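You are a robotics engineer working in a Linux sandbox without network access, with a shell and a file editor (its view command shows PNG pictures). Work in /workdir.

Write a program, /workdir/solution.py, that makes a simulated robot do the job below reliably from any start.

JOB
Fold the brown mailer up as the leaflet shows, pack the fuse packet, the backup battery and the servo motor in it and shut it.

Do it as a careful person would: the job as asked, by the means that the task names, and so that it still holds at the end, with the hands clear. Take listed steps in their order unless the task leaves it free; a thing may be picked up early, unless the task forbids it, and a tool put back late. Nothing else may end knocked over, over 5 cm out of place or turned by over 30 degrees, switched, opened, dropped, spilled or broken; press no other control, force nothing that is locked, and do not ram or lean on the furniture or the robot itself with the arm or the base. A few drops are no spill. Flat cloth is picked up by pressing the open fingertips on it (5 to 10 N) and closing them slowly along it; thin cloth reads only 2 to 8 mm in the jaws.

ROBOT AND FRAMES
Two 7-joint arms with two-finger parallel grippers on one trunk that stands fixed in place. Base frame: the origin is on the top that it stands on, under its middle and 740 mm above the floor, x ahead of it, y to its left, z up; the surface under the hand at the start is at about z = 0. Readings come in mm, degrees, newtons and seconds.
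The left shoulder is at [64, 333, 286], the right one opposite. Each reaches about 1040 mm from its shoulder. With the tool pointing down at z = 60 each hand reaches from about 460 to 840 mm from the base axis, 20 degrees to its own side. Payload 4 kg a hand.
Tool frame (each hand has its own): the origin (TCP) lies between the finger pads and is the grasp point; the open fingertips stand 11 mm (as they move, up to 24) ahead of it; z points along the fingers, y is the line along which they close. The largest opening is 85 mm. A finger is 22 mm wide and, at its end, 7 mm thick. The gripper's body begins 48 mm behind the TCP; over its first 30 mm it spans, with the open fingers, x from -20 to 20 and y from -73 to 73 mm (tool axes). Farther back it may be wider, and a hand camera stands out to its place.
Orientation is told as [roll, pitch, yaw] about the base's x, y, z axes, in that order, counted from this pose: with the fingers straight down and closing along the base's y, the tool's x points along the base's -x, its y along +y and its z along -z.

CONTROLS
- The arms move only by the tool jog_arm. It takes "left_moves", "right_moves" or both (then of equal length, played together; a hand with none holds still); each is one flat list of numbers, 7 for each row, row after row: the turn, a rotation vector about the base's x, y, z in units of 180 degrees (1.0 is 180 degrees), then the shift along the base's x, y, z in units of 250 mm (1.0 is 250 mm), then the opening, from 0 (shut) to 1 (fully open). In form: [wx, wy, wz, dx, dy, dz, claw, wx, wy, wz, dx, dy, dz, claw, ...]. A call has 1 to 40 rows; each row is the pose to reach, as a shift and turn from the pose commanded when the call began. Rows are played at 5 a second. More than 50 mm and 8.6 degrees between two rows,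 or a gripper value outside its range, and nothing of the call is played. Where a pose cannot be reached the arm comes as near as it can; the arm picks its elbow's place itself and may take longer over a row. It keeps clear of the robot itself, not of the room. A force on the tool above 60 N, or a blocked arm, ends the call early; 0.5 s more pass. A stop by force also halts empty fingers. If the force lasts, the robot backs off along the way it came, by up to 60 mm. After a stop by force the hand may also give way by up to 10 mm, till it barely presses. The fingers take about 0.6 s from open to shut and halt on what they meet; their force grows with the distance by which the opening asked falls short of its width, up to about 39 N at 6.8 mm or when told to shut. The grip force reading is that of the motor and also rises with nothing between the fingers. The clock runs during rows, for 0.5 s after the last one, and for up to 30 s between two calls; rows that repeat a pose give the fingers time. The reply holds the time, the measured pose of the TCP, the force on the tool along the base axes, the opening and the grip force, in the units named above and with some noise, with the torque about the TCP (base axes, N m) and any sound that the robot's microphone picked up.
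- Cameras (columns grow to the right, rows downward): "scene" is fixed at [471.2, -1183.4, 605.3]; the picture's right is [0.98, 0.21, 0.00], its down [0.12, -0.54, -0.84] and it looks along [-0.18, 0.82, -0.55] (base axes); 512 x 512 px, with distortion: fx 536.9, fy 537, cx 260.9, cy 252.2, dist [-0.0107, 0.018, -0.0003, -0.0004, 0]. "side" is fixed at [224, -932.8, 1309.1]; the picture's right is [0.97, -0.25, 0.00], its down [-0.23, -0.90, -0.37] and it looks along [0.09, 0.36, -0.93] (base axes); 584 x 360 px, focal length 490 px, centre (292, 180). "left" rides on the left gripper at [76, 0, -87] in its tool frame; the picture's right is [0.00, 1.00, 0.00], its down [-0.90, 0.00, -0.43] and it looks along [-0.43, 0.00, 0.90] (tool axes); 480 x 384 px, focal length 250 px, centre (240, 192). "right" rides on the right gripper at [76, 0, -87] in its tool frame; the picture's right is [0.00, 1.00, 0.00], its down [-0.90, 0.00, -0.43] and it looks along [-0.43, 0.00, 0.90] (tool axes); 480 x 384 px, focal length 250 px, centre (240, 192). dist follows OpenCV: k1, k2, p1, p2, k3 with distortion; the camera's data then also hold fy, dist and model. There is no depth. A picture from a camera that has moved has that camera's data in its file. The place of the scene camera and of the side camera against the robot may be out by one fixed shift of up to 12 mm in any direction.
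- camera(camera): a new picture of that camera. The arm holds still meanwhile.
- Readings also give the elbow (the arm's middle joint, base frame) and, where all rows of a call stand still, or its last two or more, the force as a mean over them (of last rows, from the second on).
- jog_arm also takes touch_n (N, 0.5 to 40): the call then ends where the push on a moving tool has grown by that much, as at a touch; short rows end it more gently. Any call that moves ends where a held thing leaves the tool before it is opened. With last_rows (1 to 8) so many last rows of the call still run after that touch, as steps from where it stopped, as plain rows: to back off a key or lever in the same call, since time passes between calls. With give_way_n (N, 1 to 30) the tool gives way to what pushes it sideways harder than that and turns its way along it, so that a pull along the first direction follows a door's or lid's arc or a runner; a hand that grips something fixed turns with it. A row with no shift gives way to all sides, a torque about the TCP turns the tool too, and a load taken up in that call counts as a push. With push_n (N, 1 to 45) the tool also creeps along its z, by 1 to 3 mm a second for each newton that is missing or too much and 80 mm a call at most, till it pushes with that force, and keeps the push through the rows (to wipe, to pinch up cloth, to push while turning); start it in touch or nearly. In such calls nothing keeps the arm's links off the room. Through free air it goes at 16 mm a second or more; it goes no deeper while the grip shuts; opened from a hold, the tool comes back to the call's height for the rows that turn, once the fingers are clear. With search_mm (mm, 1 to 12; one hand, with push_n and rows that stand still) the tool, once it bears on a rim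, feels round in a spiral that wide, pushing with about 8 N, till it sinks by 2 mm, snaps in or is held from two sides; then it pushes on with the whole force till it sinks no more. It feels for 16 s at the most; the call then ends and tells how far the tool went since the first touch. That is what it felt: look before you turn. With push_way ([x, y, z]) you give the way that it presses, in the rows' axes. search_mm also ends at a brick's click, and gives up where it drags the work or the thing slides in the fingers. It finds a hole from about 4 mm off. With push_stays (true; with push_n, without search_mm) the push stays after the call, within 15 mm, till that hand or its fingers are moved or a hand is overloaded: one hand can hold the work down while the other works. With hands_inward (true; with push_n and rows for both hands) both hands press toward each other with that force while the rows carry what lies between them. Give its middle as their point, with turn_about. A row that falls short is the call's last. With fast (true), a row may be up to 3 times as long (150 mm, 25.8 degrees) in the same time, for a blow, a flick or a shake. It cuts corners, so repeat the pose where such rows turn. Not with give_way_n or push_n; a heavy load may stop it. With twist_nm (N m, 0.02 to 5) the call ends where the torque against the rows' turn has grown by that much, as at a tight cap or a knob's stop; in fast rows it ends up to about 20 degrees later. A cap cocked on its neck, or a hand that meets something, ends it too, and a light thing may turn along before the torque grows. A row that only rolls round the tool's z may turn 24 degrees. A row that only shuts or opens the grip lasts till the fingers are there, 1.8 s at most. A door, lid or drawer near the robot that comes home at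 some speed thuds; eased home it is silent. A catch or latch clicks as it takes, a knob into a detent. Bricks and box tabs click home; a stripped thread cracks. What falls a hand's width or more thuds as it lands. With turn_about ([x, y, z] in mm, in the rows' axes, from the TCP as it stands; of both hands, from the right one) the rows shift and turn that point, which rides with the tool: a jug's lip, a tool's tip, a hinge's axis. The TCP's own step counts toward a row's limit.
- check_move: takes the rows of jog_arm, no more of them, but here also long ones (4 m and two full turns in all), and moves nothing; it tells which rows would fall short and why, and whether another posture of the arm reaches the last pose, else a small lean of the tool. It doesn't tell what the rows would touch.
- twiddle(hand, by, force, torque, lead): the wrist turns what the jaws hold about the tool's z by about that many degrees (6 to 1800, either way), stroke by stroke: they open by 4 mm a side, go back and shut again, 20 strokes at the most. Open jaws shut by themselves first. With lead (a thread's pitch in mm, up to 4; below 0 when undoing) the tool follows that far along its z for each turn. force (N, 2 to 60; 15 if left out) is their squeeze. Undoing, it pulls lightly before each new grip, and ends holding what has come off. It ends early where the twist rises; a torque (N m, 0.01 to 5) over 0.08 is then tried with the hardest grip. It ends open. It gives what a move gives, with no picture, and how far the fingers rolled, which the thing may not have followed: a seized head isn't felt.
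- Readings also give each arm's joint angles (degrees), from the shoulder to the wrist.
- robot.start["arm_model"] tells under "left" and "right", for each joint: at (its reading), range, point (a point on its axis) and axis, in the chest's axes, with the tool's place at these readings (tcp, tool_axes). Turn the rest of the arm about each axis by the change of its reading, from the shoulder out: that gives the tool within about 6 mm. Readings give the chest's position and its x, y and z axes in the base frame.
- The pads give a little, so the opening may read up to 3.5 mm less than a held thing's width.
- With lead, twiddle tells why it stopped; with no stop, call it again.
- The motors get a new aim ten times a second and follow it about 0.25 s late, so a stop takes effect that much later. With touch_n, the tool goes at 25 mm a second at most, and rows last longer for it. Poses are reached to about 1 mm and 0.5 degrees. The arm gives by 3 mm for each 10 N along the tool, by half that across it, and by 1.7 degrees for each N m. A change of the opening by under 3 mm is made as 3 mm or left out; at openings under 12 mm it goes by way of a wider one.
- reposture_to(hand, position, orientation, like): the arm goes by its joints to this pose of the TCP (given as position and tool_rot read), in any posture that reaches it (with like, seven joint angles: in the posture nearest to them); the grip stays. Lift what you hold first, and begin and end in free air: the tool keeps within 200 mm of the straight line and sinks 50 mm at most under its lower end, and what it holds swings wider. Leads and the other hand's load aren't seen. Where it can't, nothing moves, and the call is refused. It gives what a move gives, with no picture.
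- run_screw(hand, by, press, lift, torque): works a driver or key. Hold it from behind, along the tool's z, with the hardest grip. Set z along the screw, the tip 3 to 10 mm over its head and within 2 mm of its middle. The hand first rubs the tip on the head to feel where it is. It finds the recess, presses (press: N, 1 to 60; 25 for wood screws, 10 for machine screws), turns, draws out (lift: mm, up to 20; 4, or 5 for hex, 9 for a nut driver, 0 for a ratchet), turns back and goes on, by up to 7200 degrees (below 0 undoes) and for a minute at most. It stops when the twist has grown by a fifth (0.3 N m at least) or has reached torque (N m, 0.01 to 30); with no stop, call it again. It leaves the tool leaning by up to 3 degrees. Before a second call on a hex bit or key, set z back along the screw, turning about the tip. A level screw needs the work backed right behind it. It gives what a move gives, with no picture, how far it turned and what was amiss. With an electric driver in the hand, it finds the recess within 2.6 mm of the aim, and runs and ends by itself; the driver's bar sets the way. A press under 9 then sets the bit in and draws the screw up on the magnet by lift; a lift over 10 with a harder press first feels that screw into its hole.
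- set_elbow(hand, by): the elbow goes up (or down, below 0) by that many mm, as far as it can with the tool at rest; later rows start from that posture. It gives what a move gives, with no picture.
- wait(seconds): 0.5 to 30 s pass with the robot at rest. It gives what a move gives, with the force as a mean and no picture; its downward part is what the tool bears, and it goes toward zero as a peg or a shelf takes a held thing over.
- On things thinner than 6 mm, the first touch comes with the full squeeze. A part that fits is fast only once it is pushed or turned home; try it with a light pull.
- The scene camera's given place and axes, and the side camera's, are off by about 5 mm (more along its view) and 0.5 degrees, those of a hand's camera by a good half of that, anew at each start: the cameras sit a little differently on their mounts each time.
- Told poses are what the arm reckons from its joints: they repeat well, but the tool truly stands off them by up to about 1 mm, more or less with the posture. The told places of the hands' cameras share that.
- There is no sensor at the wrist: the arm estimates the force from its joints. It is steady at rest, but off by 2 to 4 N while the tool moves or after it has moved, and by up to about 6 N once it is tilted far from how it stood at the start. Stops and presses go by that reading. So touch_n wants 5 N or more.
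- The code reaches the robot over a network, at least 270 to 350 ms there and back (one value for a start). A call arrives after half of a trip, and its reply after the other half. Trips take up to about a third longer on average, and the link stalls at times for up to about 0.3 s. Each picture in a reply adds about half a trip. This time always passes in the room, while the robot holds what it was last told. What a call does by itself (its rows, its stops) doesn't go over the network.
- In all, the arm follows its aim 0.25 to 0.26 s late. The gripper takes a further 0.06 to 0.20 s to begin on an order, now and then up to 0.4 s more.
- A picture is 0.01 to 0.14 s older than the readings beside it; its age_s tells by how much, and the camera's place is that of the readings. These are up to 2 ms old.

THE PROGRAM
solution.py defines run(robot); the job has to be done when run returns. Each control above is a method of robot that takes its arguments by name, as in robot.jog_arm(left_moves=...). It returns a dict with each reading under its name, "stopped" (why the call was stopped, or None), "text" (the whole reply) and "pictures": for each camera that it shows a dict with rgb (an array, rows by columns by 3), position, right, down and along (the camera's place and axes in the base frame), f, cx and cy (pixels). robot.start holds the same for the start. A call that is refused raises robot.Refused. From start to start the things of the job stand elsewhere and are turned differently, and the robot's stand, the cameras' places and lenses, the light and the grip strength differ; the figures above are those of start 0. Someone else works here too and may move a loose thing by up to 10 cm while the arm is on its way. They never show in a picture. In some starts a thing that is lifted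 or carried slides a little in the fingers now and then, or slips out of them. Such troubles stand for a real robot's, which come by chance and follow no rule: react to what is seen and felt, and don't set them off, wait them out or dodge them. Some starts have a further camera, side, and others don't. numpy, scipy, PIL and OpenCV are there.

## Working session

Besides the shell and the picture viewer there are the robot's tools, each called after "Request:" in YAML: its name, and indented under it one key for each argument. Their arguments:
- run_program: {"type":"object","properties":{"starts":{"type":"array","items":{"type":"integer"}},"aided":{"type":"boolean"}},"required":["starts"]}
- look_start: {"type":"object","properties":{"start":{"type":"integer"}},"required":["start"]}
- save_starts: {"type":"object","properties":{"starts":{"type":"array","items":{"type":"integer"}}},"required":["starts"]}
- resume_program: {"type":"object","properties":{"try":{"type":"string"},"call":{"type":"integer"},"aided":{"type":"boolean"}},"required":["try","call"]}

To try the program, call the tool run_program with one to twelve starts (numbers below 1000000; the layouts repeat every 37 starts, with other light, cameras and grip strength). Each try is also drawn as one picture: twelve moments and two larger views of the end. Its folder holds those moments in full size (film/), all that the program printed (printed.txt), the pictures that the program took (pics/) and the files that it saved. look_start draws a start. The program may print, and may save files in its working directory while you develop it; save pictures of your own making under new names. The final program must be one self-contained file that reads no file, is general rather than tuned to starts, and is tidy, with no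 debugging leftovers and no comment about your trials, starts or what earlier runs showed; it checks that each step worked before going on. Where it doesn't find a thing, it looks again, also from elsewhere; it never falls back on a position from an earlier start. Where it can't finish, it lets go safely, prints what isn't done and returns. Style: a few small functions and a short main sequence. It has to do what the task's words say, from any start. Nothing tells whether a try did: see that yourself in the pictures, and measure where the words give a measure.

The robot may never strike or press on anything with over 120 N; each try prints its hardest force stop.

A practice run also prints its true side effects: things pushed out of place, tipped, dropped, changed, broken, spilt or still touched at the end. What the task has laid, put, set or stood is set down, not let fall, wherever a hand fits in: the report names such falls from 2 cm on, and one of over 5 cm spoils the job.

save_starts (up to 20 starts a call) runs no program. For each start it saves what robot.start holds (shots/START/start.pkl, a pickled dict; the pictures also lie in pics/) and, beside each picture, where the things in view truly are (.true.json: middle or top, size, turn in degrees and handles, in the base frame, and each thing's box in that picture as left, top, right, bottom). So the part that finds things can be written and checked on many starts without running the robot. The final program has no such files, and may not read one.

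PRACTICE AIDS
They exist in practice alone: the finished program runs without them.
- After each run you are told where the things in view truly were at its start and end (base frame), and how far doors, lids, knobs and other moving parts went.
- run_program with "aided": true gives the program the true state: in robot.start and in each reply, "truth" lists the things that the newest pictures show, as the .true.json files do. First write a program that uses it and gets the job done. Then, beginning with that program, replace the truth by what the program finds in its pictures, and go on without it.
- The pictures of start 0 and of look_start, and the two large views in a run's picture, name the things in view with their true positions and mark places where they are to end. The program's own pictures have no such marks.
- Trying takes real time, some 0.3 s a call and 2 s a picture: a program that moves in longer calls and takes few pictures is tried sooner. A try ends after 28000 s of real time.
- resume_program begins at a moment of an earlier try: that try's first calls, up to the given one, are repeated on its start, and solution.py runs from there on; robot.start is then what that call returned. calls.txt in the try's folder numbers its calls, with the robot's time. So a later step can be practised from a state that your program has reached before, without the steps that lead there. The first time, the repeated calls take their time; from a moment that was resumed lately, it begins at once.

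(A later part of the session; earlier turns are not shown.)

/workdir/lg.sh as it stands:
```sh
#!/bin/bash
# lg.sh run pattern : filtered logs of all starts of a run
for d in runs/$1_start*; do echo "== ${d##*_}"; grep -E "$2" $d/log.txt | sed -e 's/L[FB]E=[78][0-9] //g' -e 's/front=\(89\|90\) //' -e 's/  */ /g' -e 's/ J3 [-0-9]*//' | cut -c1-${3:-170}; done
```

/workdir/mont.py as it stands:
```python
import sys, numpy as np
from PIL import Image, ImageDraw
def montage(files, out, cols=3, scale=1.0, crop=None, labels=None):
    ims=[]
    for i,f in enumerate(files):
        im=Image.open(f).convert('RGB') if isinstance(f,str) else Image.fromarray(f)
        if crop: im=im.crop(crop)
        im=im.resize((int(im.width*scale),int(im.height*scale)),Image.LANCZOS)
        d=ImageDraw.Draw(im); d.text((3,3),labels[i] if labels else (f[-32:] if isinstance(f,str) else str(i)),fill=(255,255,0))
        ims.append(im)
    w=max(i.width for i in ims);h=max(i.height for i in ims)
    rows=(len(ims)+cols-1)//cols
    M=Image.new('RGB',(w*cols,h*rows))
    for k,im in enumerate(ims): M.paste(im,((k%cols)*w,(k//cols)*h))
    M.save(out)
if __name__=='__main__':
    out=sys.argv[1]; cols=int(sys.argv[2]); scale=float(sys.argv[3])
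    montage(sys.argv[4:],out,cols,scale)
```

```bash
cd /workdir; ./lg.sh 057 'edge|curl|swing|rest| E |latched|upright|peak|press |TROUBLE|AGAIN|stopped|short|reach' 200 | grep -v '^#[0-9]* t[12]\?[0-9]\?[0-9] edge.*-1[12][0-9] ' | cut -c1-190
```

```text
== start0
#54 t143 AGAIN what=raising the front wall | front=10
#82 t218 edge err[ 0.9 -2.7 0.1] | front=84 | r [-38 285 3] F[ 1 8 -2] gap 52.0 o[-140 0 9]
#136 t366 edge err[-8.9 -0.8 0.3] | back=81 RBE=79 RFE=83 | r [221 -18 3] F[ 8 1 -1] gap 52.8 o[-71 -59 38]
#138 t371 curl err[-4.1 0.6 0.3] | RBE=79 RFE=83 RIW=93 RWT=12 | r [155 -18 53] F[1 0 1] gap 52.0 o[-66 -57 39]
#140 t380 swing err[-4.9 1.2 0.3] | RBE=83 RFE=88 RIW=78 ROW=64 RWT=12 | r [ 98 -19 78] F[ 2 1 -1] gap 0.0
#142 t383 rest err[-5.5 0.4 0.3] | back=80 RBE=80 RFE=83 RIW=80
#144 t391 E err[-9.1 0.6 0.3] | back=92 RBE=151 RFE=89 RIW=110 ROW=80 RWT=2 | r [ 88 -17 33] F[ 9 -2 28] gap 45.2
 #146 jog_arm ['stopped in row 2 (right hand): the force on the tool passed its limit at 66 N (the readings are from after the stop); the commanded pose is now the measured one']
#146 t395 TROUBLE what=locking the right wall why=a hand was held up (stopped in row 2 (right hand): the force on the tool passed its limit at 66 N (the readings are from after the stop); th
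 #148 jog_arm ['left hand out of reach, approached as far as the arm can: row 4 (row 4: the arm would meet the other arm; short by 12.0 mm and 0.0 degrees)']
 #150 jog_arm ['left hand out of reach, approached as far as the arm can: row 1 (row 1: the arm would meet the other arm; short by 18.0 mm and 0.0 degrees)']
== start17
#51 t131 edge err[ 1.8 -0.4 -0.1] | front=83 | r [-38 286 1] F[ 2 8 -1] gap 53.1 o[-139 0 9]
#67 t180 AGAIN what=raising the back wall | 
#75 t198 edge err[ 1.1 1.2 -0.2] | front=83 lid=2 tuck=11 | r [-39 284 2] F[ 0 9 -1] gap 52.5 o[-140 0 9]
#131 t346 edge err[-6.7 -1.1 0.1] | RBE=80 RFE=80 | r [223 -18 3] F[ 9 1 -2] gap 53.1 o[-70 -59 38]
#133 t351 curl err[-2.8 1. 0.1] | RBE=80 RFE=81 RIW=93 RWT=12 | r [156 -18 54] F[2 1 0] gap 52.0 o[-66 -58 38]
#135 t359 swing err[-2.8 1. 0.1] | RBE=85 RFE=88 RIW=77 ROW=68 RWT=11 | r [ 98 -18 77] F[2 1 1] gap 0.0
#137 t363 rest err[-2. 0.5 0.1] | RBE=80 RFE=84 RIW=47 ROW=30 RWT=5
#139 t371 E err[-2. 0.5 0.1] | back=82 RBE=90 RFE=90 RIW=133 ROW=90 RWT=14 | r [ 85 -18 34] F[-1 0 3] gap 33.3
#142 t378 latched err[0.2 0.1 0.1] tilt 1 clicks=0 | back=83 RBE=90 RFE=90 RIW=120 ROW=90 RWT=60 | r [ 95 -18 10] F[-2 -1 -5] gap 9.1 o[-64 -58 40]
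#146 t388 upright err[-0.6 0.7 0.1] tilt 2 | LOW=2 RBE=90 RFE=90 RIW=73 ROW=90 RWT=32 | r [107 -18 56] F[1 0 1] gap 0.0 o[-66 -58 39]
#147 t390 peak err[-2.5 -0.4 1.1] tilt 4 | LOW=4 RBE=91 RFE=92 RIW=73 ROW=90 RWT=32 | r [101 -17 72] F[10 0 -2] gap 0.0
#148 t397 press err[-14.2 0.4 2.1] | RBE=97 RFE=117 RIW=73 ROW=91 RWT=32 | r [ 96 -15 61] F[23 2 12] gap 0.0 o[-75 -60 37]
#150 t403 rest err[-1.2 -0.1 0.1] tilt 6 | back=82 LOW=6 RBE=81 RFE=87 RIW=73 ROW=52 RWT=32
#152 t410 E err[-4.8 -0. 0.1] tilt 1 | back=83 RBE=89 RFE=89 RIW=107 ROW=88 RWT=44 | r [ 84 -18 34] F[-2 2 0] gap 33.6
#155 t418 latched err[-1.2 -0.1 0.1] tilt 1 clicks=0 | back=83 RBE=90 RFE=90 RIW=120 ROW=90 RWT=60 | r [ 93 -19 9] F[-4 3 -1] gap 9.1 o[-62 -59 41]
#159 t427 upright err[-3.4 0.2 0.1] tilt 2 | LOW=2 RBE=89 RFE=89 RIW=73 ROW=87 RWT=32 | r [107 -18 56] F[2 1 0] gap 0.0 o[-66 -58 38]
#160 t430 peak err[-5.6 0.5 0.1] tilt 4 | LOW=4 RBE=90 RFE=90 RIW=73 ROW=90 RWT=32 | r [ 99 -18 71] F[ 7 0 -3] gap 0.0
#161 t437 press err[-14.2 0.4 1.1] | RBE=97 RFE=115 RIW=73 ROW=91 RWT=34 | r [ 94 -17 64] F[19 -1 21] gap 0.0 o[-73 -59 36]
#163 t443 rest err[-3.4 0.2 0.1] tilt 4 | back=82 LOW=4 RBE=81 RFE=87 RIW=73 ROW=52 RWT=34
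#165 t450 E err[-5. 1.4 0.1] tilt 2 | back=82 RBE=88 RFE=89 RIW=109 ROW=83 RWT=16 | r [ 81 -18 37] F[-7 0 10] gap 55.2
 #166 jog_arm ['stopped in row 6 (right hand): the held thing left the tool; the commanded pose is now the measured one']
#169 t459 latched err[ 0.6 2.4 -0.9] tilt 2 clicks=0 | back=85 RBE=89 RFE=89 RIW=116 ROW=88 RWT=34 | r [ 90 -18 9] F[-8 1 3] gap 61.6 o[-58 -55 41]
#174 t469 AGAIN what=locking the right wall | RBE=82 RFE=83 RIW=73 ROW=51 RWT=32
#180 t480 upright err[-3.3 0.3 0.7] | RBE=90 RFE=90 RIW=73 ROW=90 RWT=32 | r [107 -18 57] F[ 1 1 -2] gap 0.0 o[-66 -58 38]
#181 t483 peak err[-3.3 0.3 -0.3] | RBE=89 RFE=89 RIW=73 ROW=86 RWT=32 | r [ 95 -18 73] F[ 1 -2 1] gap 0.0
#182 t490 press err[-3.3 0.3 -0.3] | lid=10 RBE=93 RFE=90 RIW=64 ROW=90 RWT=89 | r [ 84 -17 65] F[ 3 -4 28] gap 0.0 o[-66 -58 38]
#184 t496 rest err[-3.3 0.3 -0.3] | RBE=82 RFE=87 RIW=64 ROW=52 RWT=49
#186 t503 E err[-2.8 1.1 -0.3] | back=84 RBE=89 RFE=89 RIW=93 ROW=88 RWT=57 | r [ 85 -18 33] F[-2 1 -1] gap 33.3
#189 t511 latched err[ 0.3 0.2 -0.3] tilt 1 clicks=0 | RBE=90 RFE=90 RIW=110 ROW=90 RWT=71 | r [ 94 -18 8] F[-3 0 -3] gap 9.1 o[-64 -58 41]
#193 t520 upright err[-1.9 0.5 -0.3] tilt 1 | RBE=89 RFE=90 RIW=70 ROW=89 RWT=45 | r [107 -18 56] F[ 2 -1 -1] gap 0.0 o[-66 -58 39]
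#194 t522 peak err[-1.9 0.5 -0.3] tilt 1 | RBE=90 RFE=90 RIW=70 ROW=90 RWT=48 | r [ 95 -17 72] F[ 0 -1 1] gap 0.0
#195 t530 press err[-4.1 0.8 -0.3] | RBE=90 RFE=91 RIW=70 ROW=90 RWT=91 | r [ 90 -17 65] F[10 -4 26] gap 0.0 o[-67 -58 38]
#197 t535 rest err[-2.8 1.1 -0.3] | RBE=82 RFE=87 RIW=66 ROW=52 RWT=49
#199 t543 E err[-2.8 1.1 -0.3] | back=84 RBE=89 RFE=89 RIW=90 ROW=88 RWT=60 | r [ 85 -18 33] F[-1 -1 -1] gap 33.9
#202 t550 latched err[ 0.3 0.2 -0.3] tilt 1 clicks=0 | RBE=90 RFE=90 RIW=110 ROW=90 RWT=70 | r [ 95 -18 8] F[-3 1 -3] gap 9.1 o[-63 -57 41]
#207 t560 AGAIN what=locking the right wall | RBE=82 RFE=83 RIW=69 ROW=52 RWT=47
#213 t571 upright err[-4.3 0.8 0.1] tilt 1 | RBE=89 RFE=89 RIW=67 ROW=89 RWT=47 | r [106 -18 56] F[ 1 0 -1] gap 0.0 o[-65 -58 39]
#214 t574 peak err[-4.3 0.8 0.1] tilt 1 | RBE=88 RFE=89 RIW=67 ROW=85 RWT=48 | r [ 95 -18 71] F[2 0 0] gap 0.0
#215 t581 press err[-5.1 1.4 0.1] tilt 1 | lid=10 RBE=93 RFE=90 RIW=64 ROW=90 RWT=90 | r [ 86 -18 65] F[ 5 -6 31] gap 0.0 o[-65 -58 38]
#217 t586 rest err[-4.3 0.8 0.1] tilt 1 | RBE=82 RFE=86 RIW=63 ROW=51 RWT=52
#219 t594 E err[-4.3 0.8 0.1] | back=84 RBE=89 RFE=89 RIW=90 ROW=88 RWT=60 | r [ 84 -18 33] F[-1 2 -1] gap 34.7
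#222 t601 latched err[-1.3 -0.1 0.1] tilt 1 clicks=0 | back=84 RBE=90 RFE=90 RIW=109 ROW=90 RWT=71 | r [ 93 -18 9] F[-3 2 -3] gap 9.1 o[-62 -58 41]
#226 t611 upright err[-4.3 0.8 0.1] tilt 1 | RBE=89 RFE=89 RIW=68 ROW=89 RWT=47 | r [107 -19 56] F[ 1 -2 -2] gap 0.0 o[-65 -57 39]
#227 t613 peak err[-4.3 0.8 0.1] tilt 1 | RBE=89 RFE=89 RIW=68 ROW=85 RWT=48 | r [ 95 -19 71] F[ 2 -2 -1] gap 0.0
#228 t620 press err[-5.1 1.4 0.1] tilt 1 | lid=10 RBE=93 RFE=94 RIW=67 ROW=91 RWT=92 | r [ 86 -19 65] F[ 7 -5 30] gap 0.0 o[-65 -57 38]
#230 t626 rest err[-4.3 0.8 0.1] tilt 1 | RBE=83 RFE=86 RIW=65 ROW=51 RWT=51
#232 t634 E err[-4.3 0.8 0.1] | back=85 RBE=89 RFE=89 RIW=91 ROW=88 RWT=60 | r [ 84 -17 33] F[0 2 0] gap 33.6
#235 t641 latched err[-0.7 0.7 0.1] clicks=0 | back=85 RBE=90 RFE=90 RIW=106 ROW=90 RWT=74 | r [ 93 -19 9] F[-2 -1 -3] gap 9.1 o[-62 -58 41]
#240 t651 AGAIN what=locking the right wall | RBE=90 RFE=90 RIW=106 ROW=90 RWT=73
== start33
#40 t107 edge err[ 2.4 -2.7 0.7] | front=83 | r [-39 285 3] F[2 8 1] gap 51.9 o[-139 0 8]
#94 t256 edge err[-6.7 -1.2 0. ] | back=82 RBE=79 RFE=74 | r [225 -19 3] F[ 9 1 -2] gap 51.9 o[-70 -59 39]
#96 t260 curl err[-3.3 0.1 0. ] | RBE=79 RFE=76 RIW=92 RWT=11 | r [157 -18 55] F[2 1 3] gap 51.3 o[-67 -58 39]
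#98 t269 swing err[-2.7 0.9 0. ] | RBE=84 RFE=88 RIW=77 ROW=69 RWT=11 | r [ 98 -19 77] F[2 0 1] gap 0.0
#100 t273 rest err[-1.9 0.3 0. ] | RBE=79 RFE=84 RIW=58 ROW=19 RWT=6
#102 t280 E err[-1.9 0.3 0. ] | back=80 RBE=90 RFE=90 RIW=131 ROW=90 RWT=13 | r [ 84 -18 34] F[-1 2 2] gap 34.5
 #103 jog_arm ['stopped in row 6 (right hand): the held thing left the tool; the commanded pose is now the measured one']
#106 t290 latched err[ 0.3 -0.1 0. ] tilt 1 clicks=0 | back=81 RBE=90 RFE=90 RIW=121 ROW=90 RWT=59 | r [ 95 -18 9] F[-1 0 -3] gap 9.3 o[-64 -58 40]
#110 t300 upright err[-1.3 1.1 0. ] tilt 1 | RBE=90 RFE=90 RIW=72 ROW=90 RWT=31 | r [107 -17 56] F[ 6 -1 -2] gap 0.0 o[-66 -57 38]
#111 t302 peak err[-1.3 1.1 0. ] | RBE=90 RFE=90 RIW=71 ROW=90 RWT=31 | r [ 94 -18 72] F[ 2 -1 1] gap 0.0
#112 t310 press err[-2.7 0.9 0. ] | RBE=96 RFE=103 RIW=51 ROW=91 RWT=79 | r [ 88 -17 66] F[11 -4 28] gap 0.0 o[-66 -57 38]
#114 t315 rest err[-1.3 1.1 0. ] | RBE=81 RFE=87 RIW=60 ROW=51 RWT=43
#116 t323 E err[-1.3 1.1 0. ] | back=81 RBE=89 RFE=89 RIW=93 ROW=88 RWT=54 | r [ 85 -18 34] F[-1 1 1] gap 32.4
#119 t331 latched err[-0.5 0.5 0. ] tilt 1 clicks=0 | back=82 RBE=90 RFE=90 RIW=115 ROW=90 RWT=65 | r [ 95 -18 9] F[ 1 1 -5] gap 9.3 o[-64 -57 41]
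#123 t341 upright err[-1.3 1.1 0. ] | RBE=90 RFE=90 RIW=72 ROW=90 RWT=41 | r [108 -18 56] F[ 2 0 -1] gap 0.0 o[-65 -57 38]
#124 t343 peak err[-1.3 1.1 0. ] | RBE=88 RFE=89 RIW=72 ROW=85 RWT=41 | r [ 96 -18 72] F[ 4 -2 0] gap 0.0
#125 t350 press err[-1.3 1.1 0. ] | RBE=95 RFE=90 RIW=52 ROW=90 RWT=79 | r [ 86 -18 66] F[ 4 -6 30] gap 0.0 o[-65 -57 39]
#127 t356 rest err[-0.5 0.5 0. ] | RBE=81 RFE=87 RIW=60 ROW=51 RWT=44
#129 t364 E err[-1.3 1.1 0. ] | back=81 RBE=89 RFE=89 RIW=92 ROW=88 RWT=56 | r [ 84 -18 33] F[1 0 1] gap 31.2
#132 t371 latched err[ 0.3 -0.1 0. ] tilt 1 clicks=0 | back=82 RBE=90 RFE=90 RIW=115 ROW=90 RWT=65 | r [ 96 -18 8] F[ 1 2 -7] gap 9.3 o[-64 -58 41]
#137 t382 AGAIN what=locking the right wall | RBE=80 RFE=84 RIW=72 ROW=51 RWT=42
#143 t394 upright err[-5.7 0.6 -0.3] | RBE=89 RFE=89 RIW=70 ROW=88 RWT=42 | r [107 -19 57] F[ 2 -1 -1] gap 0.0 o[-65 -57 38]
#144 t396 peak err[-6.5 1.2 -0.3] | RBE=88 RFE=89 RIW=70 ROW=82 RWT=42 | r [ 94 -19 72] F[ 3 -1 1] gap 0.0
#145 t403 press err[-6.5 1.2 -0.3] | lid=8 RBE=109 RFE=90 RIW=7 ROW=90 RWT=85 | r [ 82 -18 66] F[ 2 -4 28] gap 0.0 o[-65 -57 38]
#147 t409 rest err[-5.7 0.6 -0.3] | RBE=81 RFE=87 RIW=39 ROW=51 RWT=48
#149 t417 E err[-4.9 0. -0.3] | back=83 RBE=89 RFE=89 RIW=89 ROW=88 RWT=63 | r [ 85 -19 33] F[0 0 0] gap 32.4
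#152 t425 latched err[-2.7 -0.3 -0.3] clicks=0 | back=83 RBE=90 RFE=90 RIW=110 ROW=90 RWT=70 | r [ 93 -19 9] F[-3 -1 -5] gap 9.3 o[-62 -58 41]
#156 t434 upright err[-5.7 0.6 -0.3] | RBE=90 RFE=90 RIW=108 ROW=90 RWT=71 | r [107 -19 55] F[ 2 -1 0] gap 0.0 o[-65 -58 37]
#157 t437 peak err[-5.7 0.6 -0.3] | RBE=90 RFE=90 RIW=108 ROW=90 RWT=71 | r [ 94 -19 70] F[ 1 0 -1] gap 0.0
#158 t444 press err[-7.1 0.4 -0.3] | lid=8 RBE=90 RFE=90 RIW=87 ROW=90 RWT=93 | r [ 90 -18 65] F[10 -5 29] gap 0.0 o[-66 -57 38]
#160 t450 rest err[-5.7 0.6 -0.3] | RBE=90 RFE=90 RIW=87 ROW=90 RWT=92
#162 t458 E err[-5.7 0.6 -0.3] | back=88 RBE=90 RFE=90 RIW=87 ROW=90 RWT=92 | r [ 84 -18 33] F[2 0 0] gap 33.3
#165 t465 latched err[-2.1 0.5 -0.3] tilt 1 clicks=0 | back=88 RBE=90 RFE=90 RIW=88 ROW=90 RWT=92 | r [ 93 -19 8] F[-2 1 -4] gap 9.3 o[-62 -57 41]
#184 t501 edge err[ 3.6 -0.1 -0.1] tilt 1 | RBE=90 RFE=90 RIW=89 ROW=90 RWT=90 | l [-226 -18 1] F[-9 1 4] gap 52.5 o[ 70 -57 39]
#186 t506 curl err[ 0.1 0.3 -0.1] | LIW=94 LWT=9 RFE=90 RIW=89 ROW=90 RWT=90 | l [-155 -18 55] F[-2 1 1] gap 51.6 o[ 66 -58 38]
#188 t517 swing err[ 0.1 0.3 -0.1] | LIW=72 LOW=73 LWT=7 RFE=90 RIW=89 ROW=90 RWT=90 | l [-98 -18 79] F[-2 2 2] gap 0.0
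#190 t521 rest err[ 0.1 0.3 -0.1] | LIW=49 LOW=28 LWT=3 RBE=90 RFE=90 RIW=89 ROW=90 RWT=90
#192 t529 E err[ 0.1 0.3 -0.1] | LFE=90 LIW=134 LOW=89 LWT=10 RBE=90 RFE=90 RIW=89 ROW=90 RWT=90 | l [-84 -18 33] F[2 0 2] gap 32.1
#195 t536 latched err[ 0.1 0.3 -0.1] clicks=0 | LBE=90 LFE=90 LIW=121 LOW=90 LWT=59 RBE=90 RFE=90 RIW=89 ROW=90 RWT=90 | l [-95 -19 8] F[ 0 1 -2] gap 9.3 o[ 65 -57 39]
#199 t546 upright err[ 1.5 0.4 -0.1] | LBE=90 LFE=90 LIW=75 LOW=90 LWT=31 RFE=90 RIW=89 ROW=90 RWT=90 | l [-108 -18 56] F[-4 1 0] gap 0.0 o[ 67 -57 38]
#200 t549 peak err[ 0.1 0.3 -0.1] | LBE=90 LFE=90 LIW=75 LOW=90 LWT=33 RFE=90 RIW=89 ROW=90 RWT=90 | l [-95 -19 71] F[-3 0 0] gap 0.0
#201 t556 press err[ 2.2 -0.2 -0.1] | LBE=90 LFE=90 LIW=72 LOW=90 LWT=90 RFE=90 RIW=89 ROW=90 RWT=90 | l [-81 -20 65] F[-11 2 18] gap 0.0 o[ 68 -57 37]
#203 t564 rest err[-0.6 -0.4 -0.1] | LIW=68 LOW=52 LWT=49 RBE=90 RFE=90 RIW=89 ROW=90 RWT=90
#205 t572 E err[ 0.1 0.3 -0.1] | LIW=89 LOW=88 LWT=58 RFE=90 RIW=89 ROW=90 RWT=90 | l [-85 -17 33] F[-2 0 0] gap 33.6
#208 t580 latched err[-1.4 0.2 -0.1] tilt 1 clicks=0 | LBE=90 LFE=90 LIW=108 LOW=90 LWT=72 RBE=90 RFE=90 RIW=89 ROW=90 RWT=90 | l [-96 -18 8] F[ 0 0 -6] gap 9.3 o[ 65 -57 39]
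#212 t590 upright err[ 1.5 0.4 -0.1] | LBE=90 LFE=90 LIW=108 LOW=90 LWT=72 RFE=90 RIW=89 ROW=90 RWT=90 | l [-108 -17 56] F[-5 0 -2] gap 0.0 o[ 67 -57 38]
#213 t592 peak err[ 0.1 0.3 -0.1] | LBE=90 LFE=90 LIW=108 LOW=90 LWT=72 RFE=90 RIW=89 ROW=90 RWT=90 | l [-94 -18 71] F[-2 1 -1] gap 0.0
#214 t599 press err[ 2.2 -0.2 -0.1] | LBE=90 LFE=90 LIW=89 LOW=90 LWT=92 RFE=90 RIW=89 ROW=90 RWT=90 | l [-80 -19 65] F[-12 4 17] gap 0.0 o[ 68 -58 38]
#216 t606 rest err[ 0.1 0.3 -0.1] | LBE=90 LFE=90 LIW=89 LOW=90 LWT=90 RBE=90 RFE=90 RIW=89 ROW=90 RWT=90
#218 t614 E err[ 0.1 0.3 -0.1] | LBE=90 LFE=90 LIW=89 LOW=90 LWT=90 RFE=90 RIW=89 ROW=90 RWT=90 | l [-85 -18 33] F[1 1 0] gap 32.1
#221 t622 latched err[-0.7 1. -0.1] tilt 1 clicks=0 | LBE=90 LFE=90 LIW=91 LOW=90 LWT=89 RBE=90 RFE=90 RIW=89 ROW=90 RWT=90 | l [-96 -18 8] F[-1 2 -6] gap 9.3 o[ 65 -57 39]
#226 t632 AGAIN what=locking the left wall | LBE=90 LFE=90 LIW=91 LOW=90 LWT=88 RFE=90 RIW=89 ROW=90 RWT=90
#232 t643 upright err[ 1. 0.4 -0.3] | LBE=90 LFE=90 LIW=91 LOW=90 LWT=88 RFE=90 RIW=89 ROW=90 RWT=90 | l [-108 -17 55] F[-4 1 0] gap 0.0 o[ 68 -57 38]
#233 t645 peak err[-1.2 0.9 -0.3] | LBE=90 LFE=90 LIW=91 LOW=90 LWT=88 RFE=90 RIW=89 ROW=90 RWT=90 | l [-95 -18 70] F[-2 0 -1] gap 0.0
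#234 t653 press err[ 0.2 1. -0.3] | LBE=90 LFE=90 LIW=86 LOW=90 LWT=94 RFE=90 RIW=89 ROW=90 RWT=90 | l [-80 -19 64] F[-9 2 17] gap 0.0 o[ 67 -57 38]
#236 t659 rest err[-1.2 0.9 -0.3] | LBE=90 LFE=90 LIW=86 LOW=90 LWT=93 RBE=90 RFE=90 RIW=89 ROW=90 RWT=90
#238 t667 E err[-1.2 0.9 -0.3] | LBE=90 LFE=90 LIW=87 LOW=90 LWT=93 RFE=90 RIW=89 ROW=90 RWT=90 | l [-85 -17 33] F[1 1 1] gap 32.7
#241 t674 latched err[-1.9 1.5 -0.3] tilt 1 clicks=0 | LBE=90 LFE=90 LIW=88 LOW=90 LWT=93 RBE=90 RFE=90 RIW=89 ROW=90 RWT=90 | l [-97 -17 8] F[-1 1 -7] gap 9.3 o[ 65 -57 40]
#245 t684 upright err[ 1. 0.4 -0.3] | LBE=90 LFE=90 LIW=88 LOW=90 LWT=91 RFE=90 RIW=89 ROW=90 RWT=90 | l [-109 -17 55] F[-5 1 0] gap 0.0 o[ 67 -57 39]
#246 t686 peak err[-1.2 0.9 -0.3] | LBE=90 LFE=90 LIW=88 LOW=90 LWT=91 RFE=90 RIW=90 ROW=90 RWT=90 | l [-95 -18 71] F[0 0 2] gap 0.0
#247 t694 press err[-1.2 0.9 -0.3] | LBE=90 LFE=90 LIW=87 LOW=90 LWT=93 RFE=90 RIW=90 ROW=90 RWT=90 | l [-79 -18 52] F[0 2 0] gap 0.0 o[ 65 -57 38]
#249 t702 rest err[-1.2 0.9 -0.3] | LBE=90 LFE=90 LIW=87 LOW=90 LWT=93 RBE=90 RFE=90 RIW=90 ROW=90 RWT=90
#251 t709 E err[-1.2 0.9 -0.3] | LBE=90 LFE=90 LIW=87 LOW=90 LWT=92 RBE=90 RFE=90 RIW=90 ROW=90 RWT=90 | l [-85 -18 32] F[2 2 2] gap 34.5
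#254 t717 latched err[-1.2 0.9 -0.3] tilt 1 clicks=0 | LBE=90 LFE=90 LIW=90 LOW=90 LWT=90 RBE=90 RFE=90 RIW=90 ROW=90 RWT=90 | l [-96 -18 8] F[ 0 1 -5] gap 9.3 o[ 66 -57 40]
#259 t727 AGAIN what=locking the left wall | LBE=90 LFE=90 LIW=90 LOW=90 LWT=89 RFE=90 RIW=90 ROW=90 RWT=90
#265 t738 upright err[1.6 0.8 0. ] | LBE=90 LFE=90 LIW=90 LOW=90 LWT=89 RFE=90 RIW=90 ROW=90 RWT=90 | l [-108 -18 56] F[-3 1 -2] gap 0.0 o[ 67 -58 38]
#266 t740 peak err[-0.5 -0.1 0. ] | LBE=90 LFE=90 LIW=90 LOW=90 LWT=89 RFE=90 RIW=90 ROW=90 RWT=90 | l [-95 -17 71] F[-1 2 -2] gap 0.0
#267 t748 press err[0.9 0.1 0. ] | LBE=90 LFE=90 LIW=87 LOW=90 LWT=93 RFE=90 RIW=90 ROW=90 RWT=90 | l [-80 -19 65] F[-9 2 17] gap 0.0 o[ 67 -58 37]
#269 t754 rest err[-0.5 -0.1 0. ] | LBE=90 LFE=90 LIW=87 LOW=90 LWT=92 RBE=90 RFE=90 RIW=90 ROW=90 RWT=90
#271 t762 E err[-0.5 -0.1 0. ] | LBE=90 LFE=90 LIW=88 LOW=90 LWT=92 RFE=90 RIW=90 ROW=90 RWT=90 | l [-84 -18 33] F[ 1 1 -2] gap 32.1
#274 t770 latched err[-1.3 0.6 0. ] tilt 1 clicks=0 | LBE=90 LFE=90 LIW=90 LOW=90 LWT=91 RBE=90 RFE=90 RIW=90 ROW=90 RWT=90 | l [-96 -18 8] F[-2 2 -9] gap 9.3 o[ 65 -58 39]
#278 t780 upright err[0.9 0.1 0. ] | LBE=90 LFE=90 LIW=90 LOW=90 LWT=89 RFE=90 RIW=90 ROW=90 RWT=90 | l [-109 -17 56] F[-5 1 -1] gap 0.0 o[ 66 -57 38]
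#279 t782 peak err[-0.5 -0.1 0. ] | LBE=90 LFE=90 LIW=90 LOW=90 LWT=89 RFE=90 RIW=90 ROW=90 RWT=90 | l [-96 -17 71] F[-1 1 0] gap 0.0
#280 t789 press err[0.9 0.1 0. ] | LBE=90 LFE=90 LIW=86 LOW=90 LWT=94 RFE=90 RIW=90 ROW=90 RWT=90 | l [-81 -19 65] F[-10 2 19] gap 0.0 o[ 66 -58 37]
#282 t796 rest err[-0.5 -0.1 0. ] | LBE=90 LFE=90 LIW=87 LOW=90 LWT=93 RBE=90 RFE=90 RIW=90 ROW=90 RWT=90
#284 t803 E err[-0.5 -0.1 0. ] | LBE=90 LFE=90 LIW=87 LOW=90 LWT=93 RFE=90 RIW=90 ROW=90 RWT=90 | l [-85 -18 33] F[1 1 0] gap 32.7
#287 t811 latched err[-1.3 0.6 0. ] tilt 1 clicks=0 | LBE=90 LFE=90 LIW=89 LOW=90 LWT=92 RBE=90 RFE=90 RIW=90 ROW=90 RWT=90 | l [-96 -18 8] F[ 0 1 -7] gap 9.3 o[ 65 -57 39]
 #404 jog_arm ['stopped in row 4 (right hand): the held thing left the tool; the commanded pose is now the measured one']
== start9
#60 t150 edge err[ 0.8 -2.2 0.4] | front=84 | r [-39 273 8] F[-1 2 4] gap 51.9 o[-139 0 8]
#74 t194 AGAIN what=raising the back wall | front=84
#82 t211 edge err[ 0.5 -1.2 -0.6] | front=84 | r [-40 272 7] F[0 3 4] gap 51.6 o[-139 0 9]
#102 t264 TROUBLE what=raising the back wall why=the mailer does not look as it should | 
#108 t276 AGAIN what=raising the back wall | front=84
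#116 t285 TROUBLE what=raising the back wall why=the mailer does not look as it should | front=84
#122 t295 AGAIN what=raising the back wall | front=84
```

```bash
cd /workdir && grep -H -i "heard" runs/057_*/log.txt | cut -c1-150; echo; grep -l -i "click" runs/*/log.txt runs/*/printed.txt 2>/dev/null | head -20; ls old; sed -n '/^#29[0-9]/,$p' runs/057_start33/log.txt | sed -e 's/[LR][FB]E=[89][0-9] //g' -e 's/[LR]OW=\(89\|90\) //g' -e 's/[LR]\(IW\|WT\)=\(8[7-9]\|9[0-2]\) *//g' -e 's/front=\(89\|90\) //' | cut -c1-170
```

```text
runs/057_start33/log.txt:   #158 jog_arm ['heard: click, click']
runs/057_start33/log.txt:   #214 jog_arm ['heard: click, click']

runs/054_start23/log.txt
runs/054_start33/log.txt
runs/054_start35/log.txt
runs/054_start9/log.txt
runs/057_start17/log.txt
runs/057_start33/log.txt
runs/038_start33/printed.txt
runs/043_start33/printed.txt
runs/046_start33/printed.txt
core.py
dev.py
seq.py
seq1.py
seq2.py
seq3.py
sight.py
steps_053.py
#291 t818 inspect err[ 2.7  0.6 -0.1] share=0.82 left wall=77.17 left inner wall=51.46 | back=90 lid=8 
#294 t825 inspect err[  69.3 -169.5  -39. ] share=0.0 | back=90 lid=8 
#296 t828 inspect err[13.  -0.5  0.3] share=0.55 | lid=8 
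#296 t828 packed err[320.9 373.2   4. ] name=fuse packet score=0.01
#298 t833 sight err[1.1 0.6 1. ] name=fuse packet score=0.69
#301 t840 gripped name=fuse packet gap=36.0
#303 t848 set name=fuse packet gap=36.0 z=15.09
#307 t853 inspect err[ -35.4 -178.7   41.3] share=0.0 | back=90 lid=8 
#309 t855 inspect err[13.9 -0.3  0.2] share=0.56 | lid=8 
#309 t855 packed err[1.1 0.5 0. ] name=fuse packet score=0.57
#311 t857 inspect err[  59.4 -105.8   23.1] share=0.0 | back=90 lid=8 
#313 t860 inspect err[-10.7  -0.4   0.2] share=0.54 | lid=8 
#313 t860 packed name=backup battery score=0
#315 t864 sight err[ 0.5 -1.2  0. ] name=backup battery score=0.77
#318 t870 gripped name=backup battery gap=32.7
#320 t878 set name=backup battery gap=32.7 z=14.23
#324 t883 inspect err[  82.6 -160.1  -38.8] share=0.0 | back=90 lid=8 
#326 t885 inspect err[12.8  0.  -0.1] share=0.56 | lid=8 
#326 t885 packed err[-0.3 -2.2 -1. ] name=backup battery score=0.75
#328 t887 inspect err[ -74.4 -171.7   38.9] share=0.0 | back=90 lid=8 
#330 t890 inspect err[13.7  0.   0. ] share=0.48 | lid=8 
#332 t892 inspect err[ -74.4 -171.7   38.9] share=0.0 | back=90 lid=8 
#334 t894 inspect err[13.6  0.  -0. ] share=0.52 | lid=8 
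#334 t894 packed err[ 340.9 -228.4  -17. ] name=servo motor score=0.22
#336 t899 sight err[-11.3   2.1  -2. ] name=servo motor score=0.69
#339 t905 gripped name=servo motor gap=36.3
#341 t914 set name=servo motor gap=36.0 z=7.41
#345 t920 inspect err[ -73.5 -171.4   39. ] share=0.0 | back=90 lid=8 
#347 t922 inspect err[13.6  0.2  0. ] share=0.49 | lid=8 
#349 t924 inspect err[ -44.5 -173.9   42. ] share=0.0 | back=90 lid=8 
#351 t926 inspect err[13.4  0.1  0. ] share=0.51 | lid=8 
#351 t926 packed err[ -7.5 -11.5  -1. ] name=servo motor score=0.63
#353 t931 inspect err[-1.1  1.3 -0.3] share=0.65 lid=17.55 | lid=8 
#355 t939 pinch gap=2.7 | back=90 lid=8 
#359 t951 wing err[-2.5  1.1  0.7]  | lid=9 RLW=169 | r [ 58  48 111] F[ 3 -3  0] gap 9.6 J3 8
#363 t959 inspect err[139.9  32.7  25.7] share=0.13 right wing=96.0 | back=90 lid=8 RLW=96
#365 t961 inspect err[ 8.5  0.2 -0.3] share=0.63 right wing=96.0 | back=90 lid=8 RFE=90
#369 t970 inspect err[-1.2  0.5  0.9] share=0.63 lid=22.74 | RLW=96 
#371 t974 pinch gap=2.7 | back=90 lid=8 RLW=96 
#373 t981 pinch gap=3.3 | back=90 lid=14 RLW=96 
#374 t989 tuck err[ 0.3  0.7 -0.1] tilt 3  | front=91 LLW=-19 lid=10 RLW=96 tuck=128 | l [-59   7 150] F[-2  0  8] gap 3.6 J3 43
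#379 t1004 inspect err[ 1.5  6.4 -3.5] share=0.69 lid=15.46 tuck=69.0 | LLW=-7 lid=7 RLW=96 tuck=55
#381 t1006 inspect err[-1.   1.1  0. ] share=0.64 lid=17.44 | LLW=-7 lid=7 RLW=96 tuck=55
#383 t1011 pinch gap=2.7 | back=89 LLW=-7 lid=7 RLW=95 tuck=70
#387 t1024 wing err[-5.9  1.3 -1. ]  | LLW=172 lid=10 RLW=95 tuck=69 | l [-59  48 111] F[-4  2 -1] gap 8.4 J3 38
#391 t1034 inspect err[-9.5  3.   0.4] share=0.65 left wing=96.0 | back=90 LLW=98 lid=8 RLW=95 tuck=69
#395 t1042 inspect err[-1.7  1.2 -0. ] share=0.63 lid=18.35 | LLW=98 lid=7 RLW=95 tuck=55
#400 t1059 hooked err[-1.7  1.2 -0. ]  | back=90 LLW=98 lid=14 RLW=95 tuck=112 | r [ 25  38 152] F[0 1 3] gap 36.0 J3 16
#401 t1062 t67 err[-1.7  1.2 -0. ]  | LLW=98 lid=63 RLW=95 tuck=115 | r [26  4 90] F[1 1 3] gap 52.8 J3 -10
#403 t1070 pressed err[  3.4 -19.6  -7. ]  | LLW=99 lid=80 RLW=96 tuck=98 | r [ 26 -34  65] F[-1  3 22] gap 53.7 J3 16
   #404 jog_arm ['stopped in row 4 (right hand): the held thing left the tool; the commanded pose is now the measured one']
#408 t1082 inspect err[-0.9 -0.7  0.4] share=0.74 lid=90.0 | back=91 LLW=98 lid=79 RLW=96 tuck=99
#410 t1085 inspect err[-0.1  0.2  0.8] share=0.84 lid=90.0 | back=91 lid=79 RLW=96 tuck=99
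end
```

```bash
cd /workdir && cat ov.py; ls runs/057_start33/*.pkl | tr '\n' ' ' | sed 's#runs/057_start33/##g'; python3 ov.py v/a.png 3 0.75 runs/057_start33/v{291,294,296,353,363,365,379,395,410}.pkl
```

```text
"""overlay of the fit on pickled views: ov.py out.png cols scale file..."""
import sys, pickle, numpy as np, cv2, os
os.environ['FAKE']='1'
import solution as S, mont
def load(f):
    d=pickle.load(open(f,'rb')); d['view']=S.View(d['pic'],d['mount'].copy()); T={x['name']:x for x in d['truth'] or []}; d['T']=T
    if d['guess']: d['box']=S.Mailer(S.Frame(*d['guess'])); d['box'].folds=dict(d['folds'])
    return d
def draw(view,place,folds,k=2):
    im=cv2.resize(np.uint8(view.picture['rgb']),None,fx=k,fy=k,interpolation=cv2.INTER_CUBIC)
    if place is None: return im
    C=S.shape(place,folds)
    n,nrm,e,pl=view.outline(C,3); P=view.pixels((S.EDGE_POINTS@np.vstack(C))[n])
    for p,q,nn,a in zip(P,e,nrm,pl):
        ok=a>.45 and abs((p-q)@nn+view.mount[6])<1.5
        cv2.circle(im,tuple(np.int32((p+.5)*k)),2,(0,255,0) if ok else (255,0,0),-1)
    return im
if __name__=='__main__':
    ims=[];L=[]
    for f in sys.argv[4:]:
        d=load(f)
        if d['guess']:
            place,folds,share=S.measure(d['view'],d['box'],d['creases'],range(-6,7,3)); ims.append(draw(d['view'],place,folds)); L.append(f[5:]+' %.2f'%share)
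        else: ims.append(draw(d['view'],None,None)); L.append(f[5:])
    mont.montage(ims,sys.argv[1],int(sys.argv[2]),float(sys.argv[3]),labels=L)
v011.pkl v025.pkl v027.pkl v034.pkl v054.pkl v056.pkl v063.pkl v073.pkl v076.pkl v086.pkl v089.pkl v136.pkl v139.pkl v169.pkl v172.pkl v179.pkl v225.pkl v228.pkl v258.pkl v261.pkl v291.pkl v294.pkl v296.pkl v298.pkl v307.pkl v309.pkl v311.pkl v313.pkl v315.pkl v324.pkl v326.pkl v328.pkl v330.pkl v332.pkl v334.pkl v336.pkl v345.pkl v347.pkl v349.pkl v351.pkl v353.pkl v363.pkl v365.pkl v369.pkl v379.pkl v381.pkl v391.pkl v395.pkl v408.pkl v410.pkl 
```

View /workdir/v/a.png

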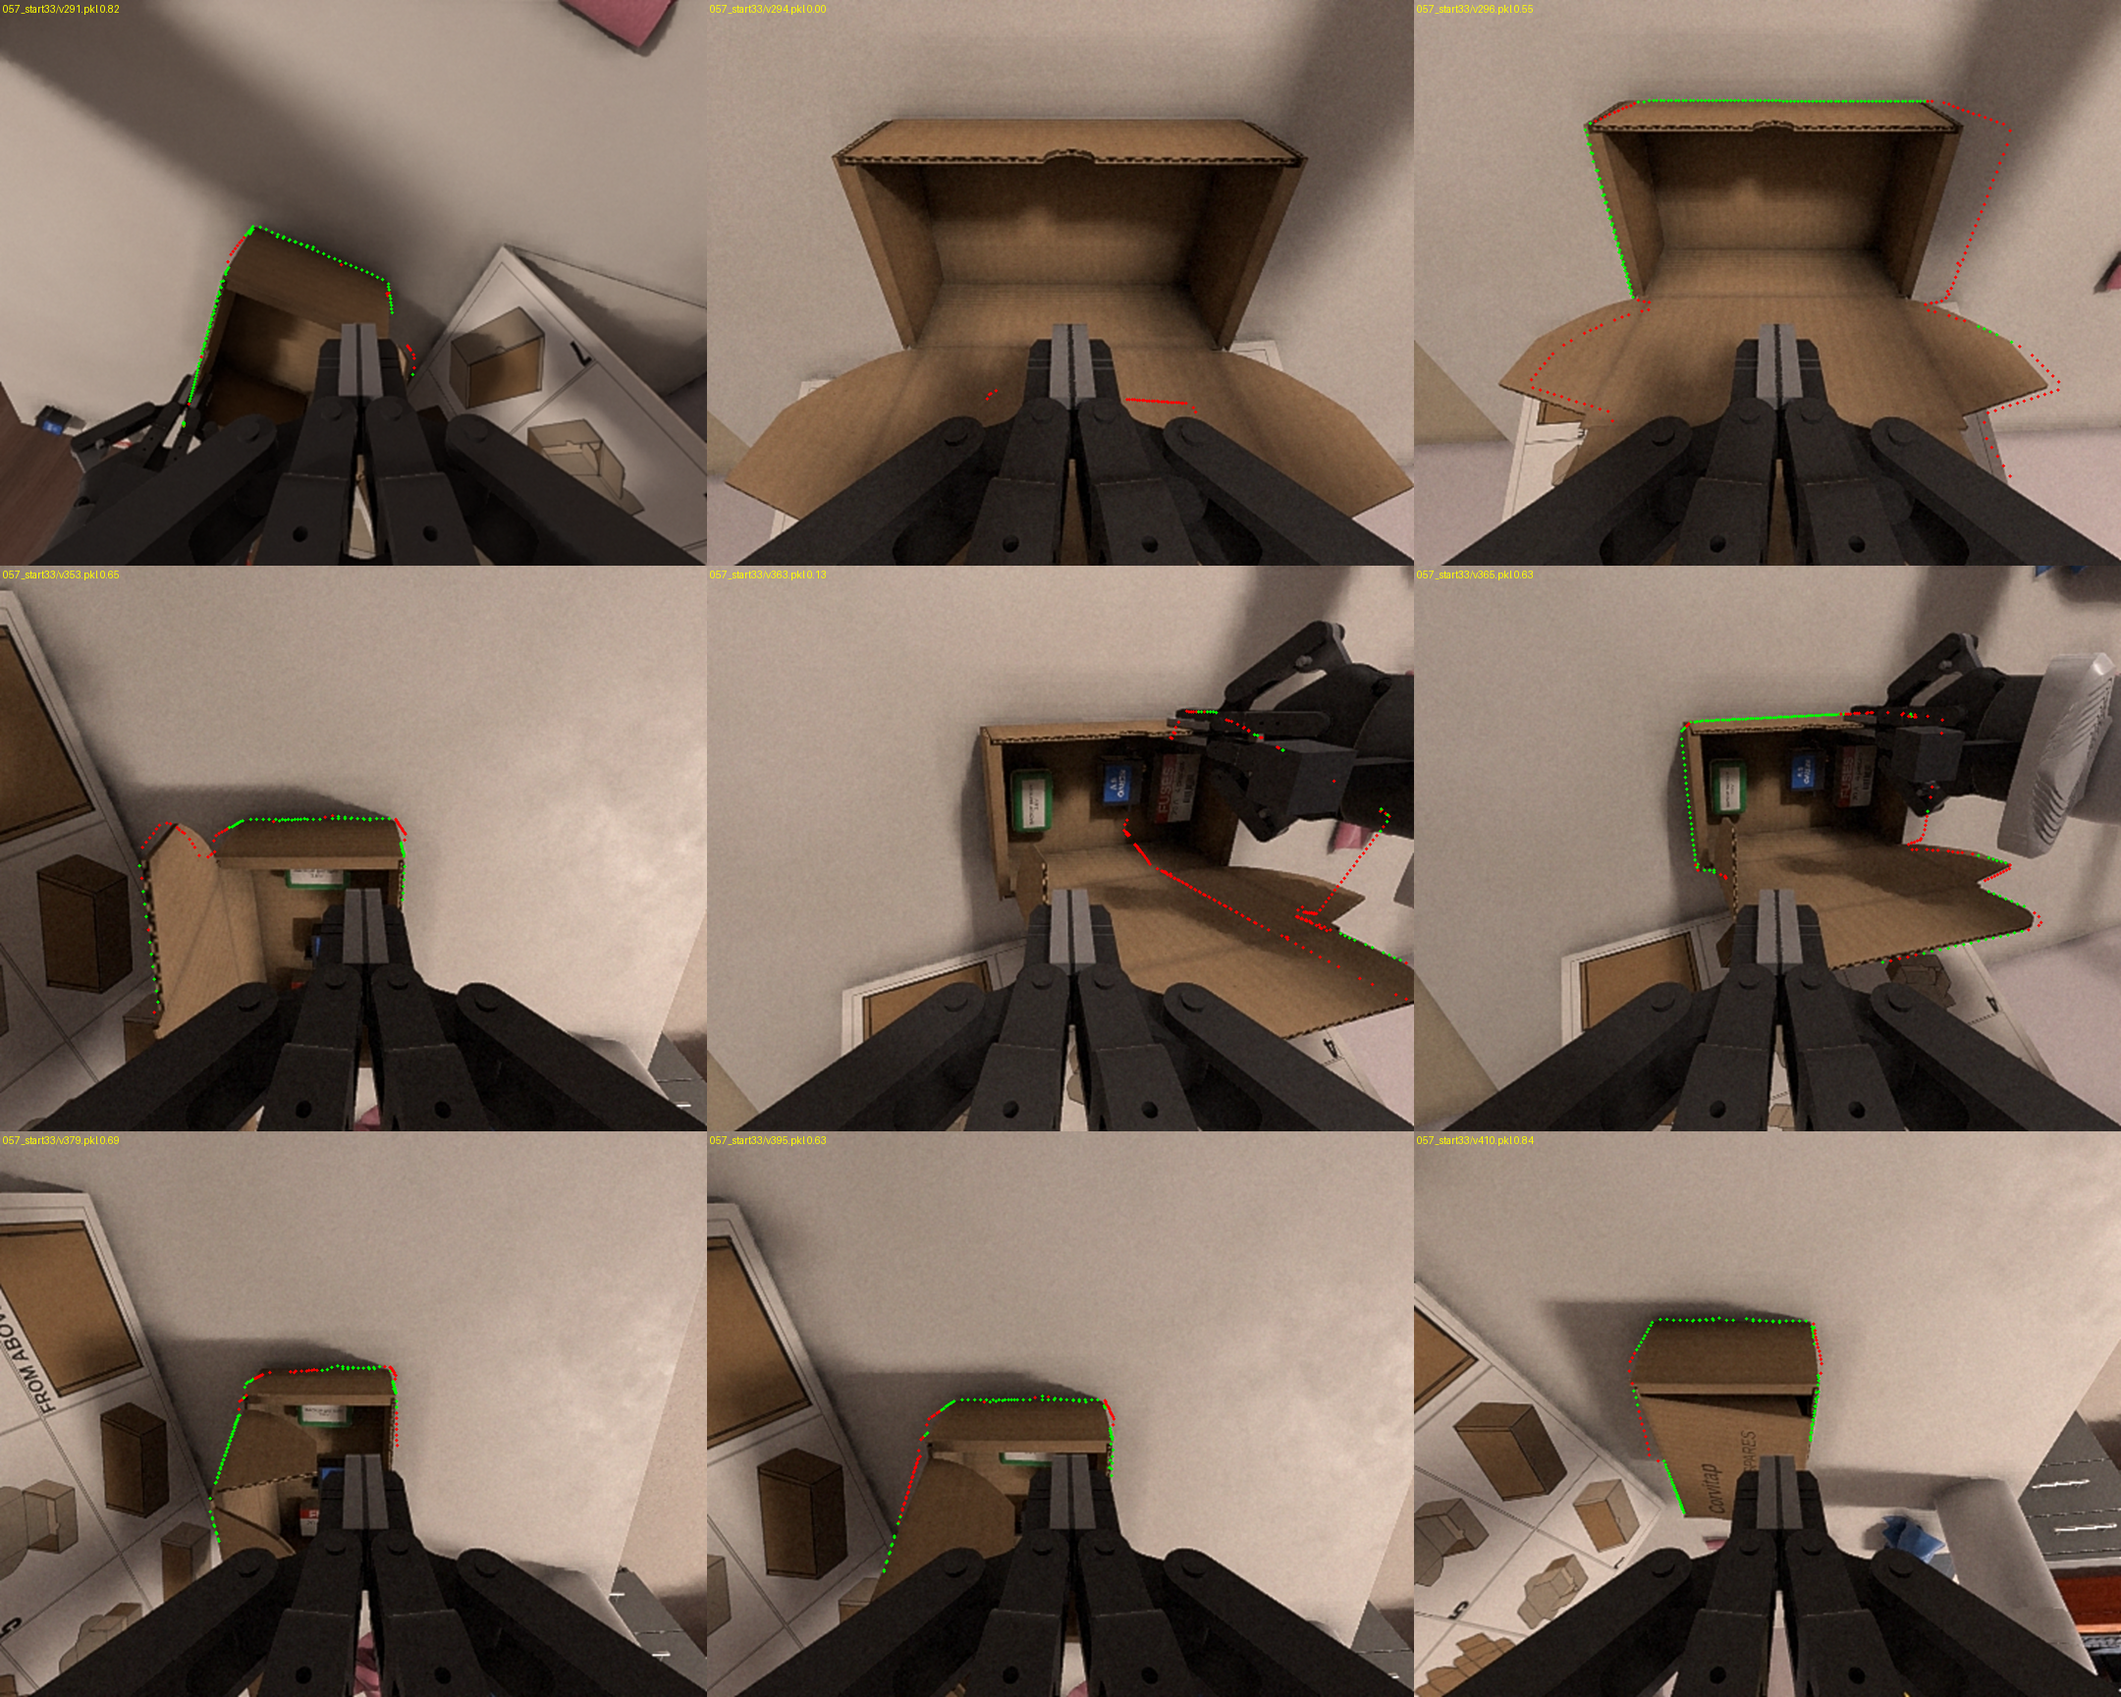

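```bash
cd /workdir && sed -n '/^#2[0-9]/,/^#54/p' runs/057_start0/log.txt | grep -v 'sight\|grip\|set \|locate' | cut -c1-170 | tail -9; echo; sed -n '/^#51/,/^#67/p' runs/057_start17/log.txt | cut -c1-170; ls runs/057_start9/pics | tr '\n' ' '; python3 - <<'EOF'
import mont, glob, cv2, numpy as np
from PIL import Image
fs = sorted(glob.glob('runs/057_start9/pics/*right.png'))
print(len(fs))
ims = [np.array(Image.open(f).convert('RGB')) for f in fs[1:3] + fs[6:10]]
mont.montage(ims, 'v/a.png', 3, .8, labels=[f[-14:] for f in fs[1:3] + fs[6:10]])
EOF
```

```text
#40 t93 inspect err[ 0.4 -0.1  0.2] share=0.94 | 
#46 t111 edge err[ 0.8 -1.4  1.2]  |  | r [ -68 -123    1] F[  1 -17  -2] gap 0.0 J3 8 o[-67  33   4]
#47 t115 lifted err[ 0.8 -1.4  1.2]  | front=48 | r [ -69 -103   47] F[ -1 -13   6] gap 0.0 J3 14
#50 t132 over err[0.4 1.5 1.2]  | front=10
#54 t143 inspect err[ 0.4 -1.   0.2] share=0.82 front=28.72 | front=10

#51 t131 edge err[ 1.8 -0.4 -0.1]  | front=83 | r [-38 286   1] F[ 2  8 -1] gap 53.1 J3 11 o[-139    0    9]
#52 t135 c25 err[ 1.5 -0.2 -0.1] tilt 1  | front=83 lid=29 tuck=11 | r [-39 257  97] F[ 4 10  3] gap 53.6 J3 12
#54 t142 p110 err[ 0.2 -9.3 -1.1]  | front=83 lid=6 | r [-42 -25 186] F[ 0  1 -1] gap 50.9 J3 28
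#60 t166 over err[ 0.6 -8.4 -1.1]  | front=83 lid=6
#65 t177 inspect err[-78.3  53.2 -26.2] share=0.14 back=4.58 lid=16.44 | 
#67 t180 inspect err[ 0.3  0.5 -0.1] share=0.83 back=-3.05 lid=14.08 | 
000_left.json 000_left.png 000_right.json 000_right.png 000_scene.json 000_scene.png 000_side.json 000_side.png 007_right.json 007_right.png 009_right.json 009_right.png 012_right.json 012_right.png 015_right.json 015_right.png 027_right.json 027_right.png 038_right.json 038_right.png 042_right.json 042_right.png 062_right.json 062_right.png 064_right.json 064_right.png 073_right.json 073_right.png 099_right.json 099_right.png 101_right.json 101_right.png 124_right.json 124_right.png 127_right.json 127_right.png 129_right.json 129_right.png 131_right.json 131_right.png 140_right.json 140_right.png 142_right.json 142_right.png 144_right.json 144_right.png 146_right.json 146_right.png 21
```

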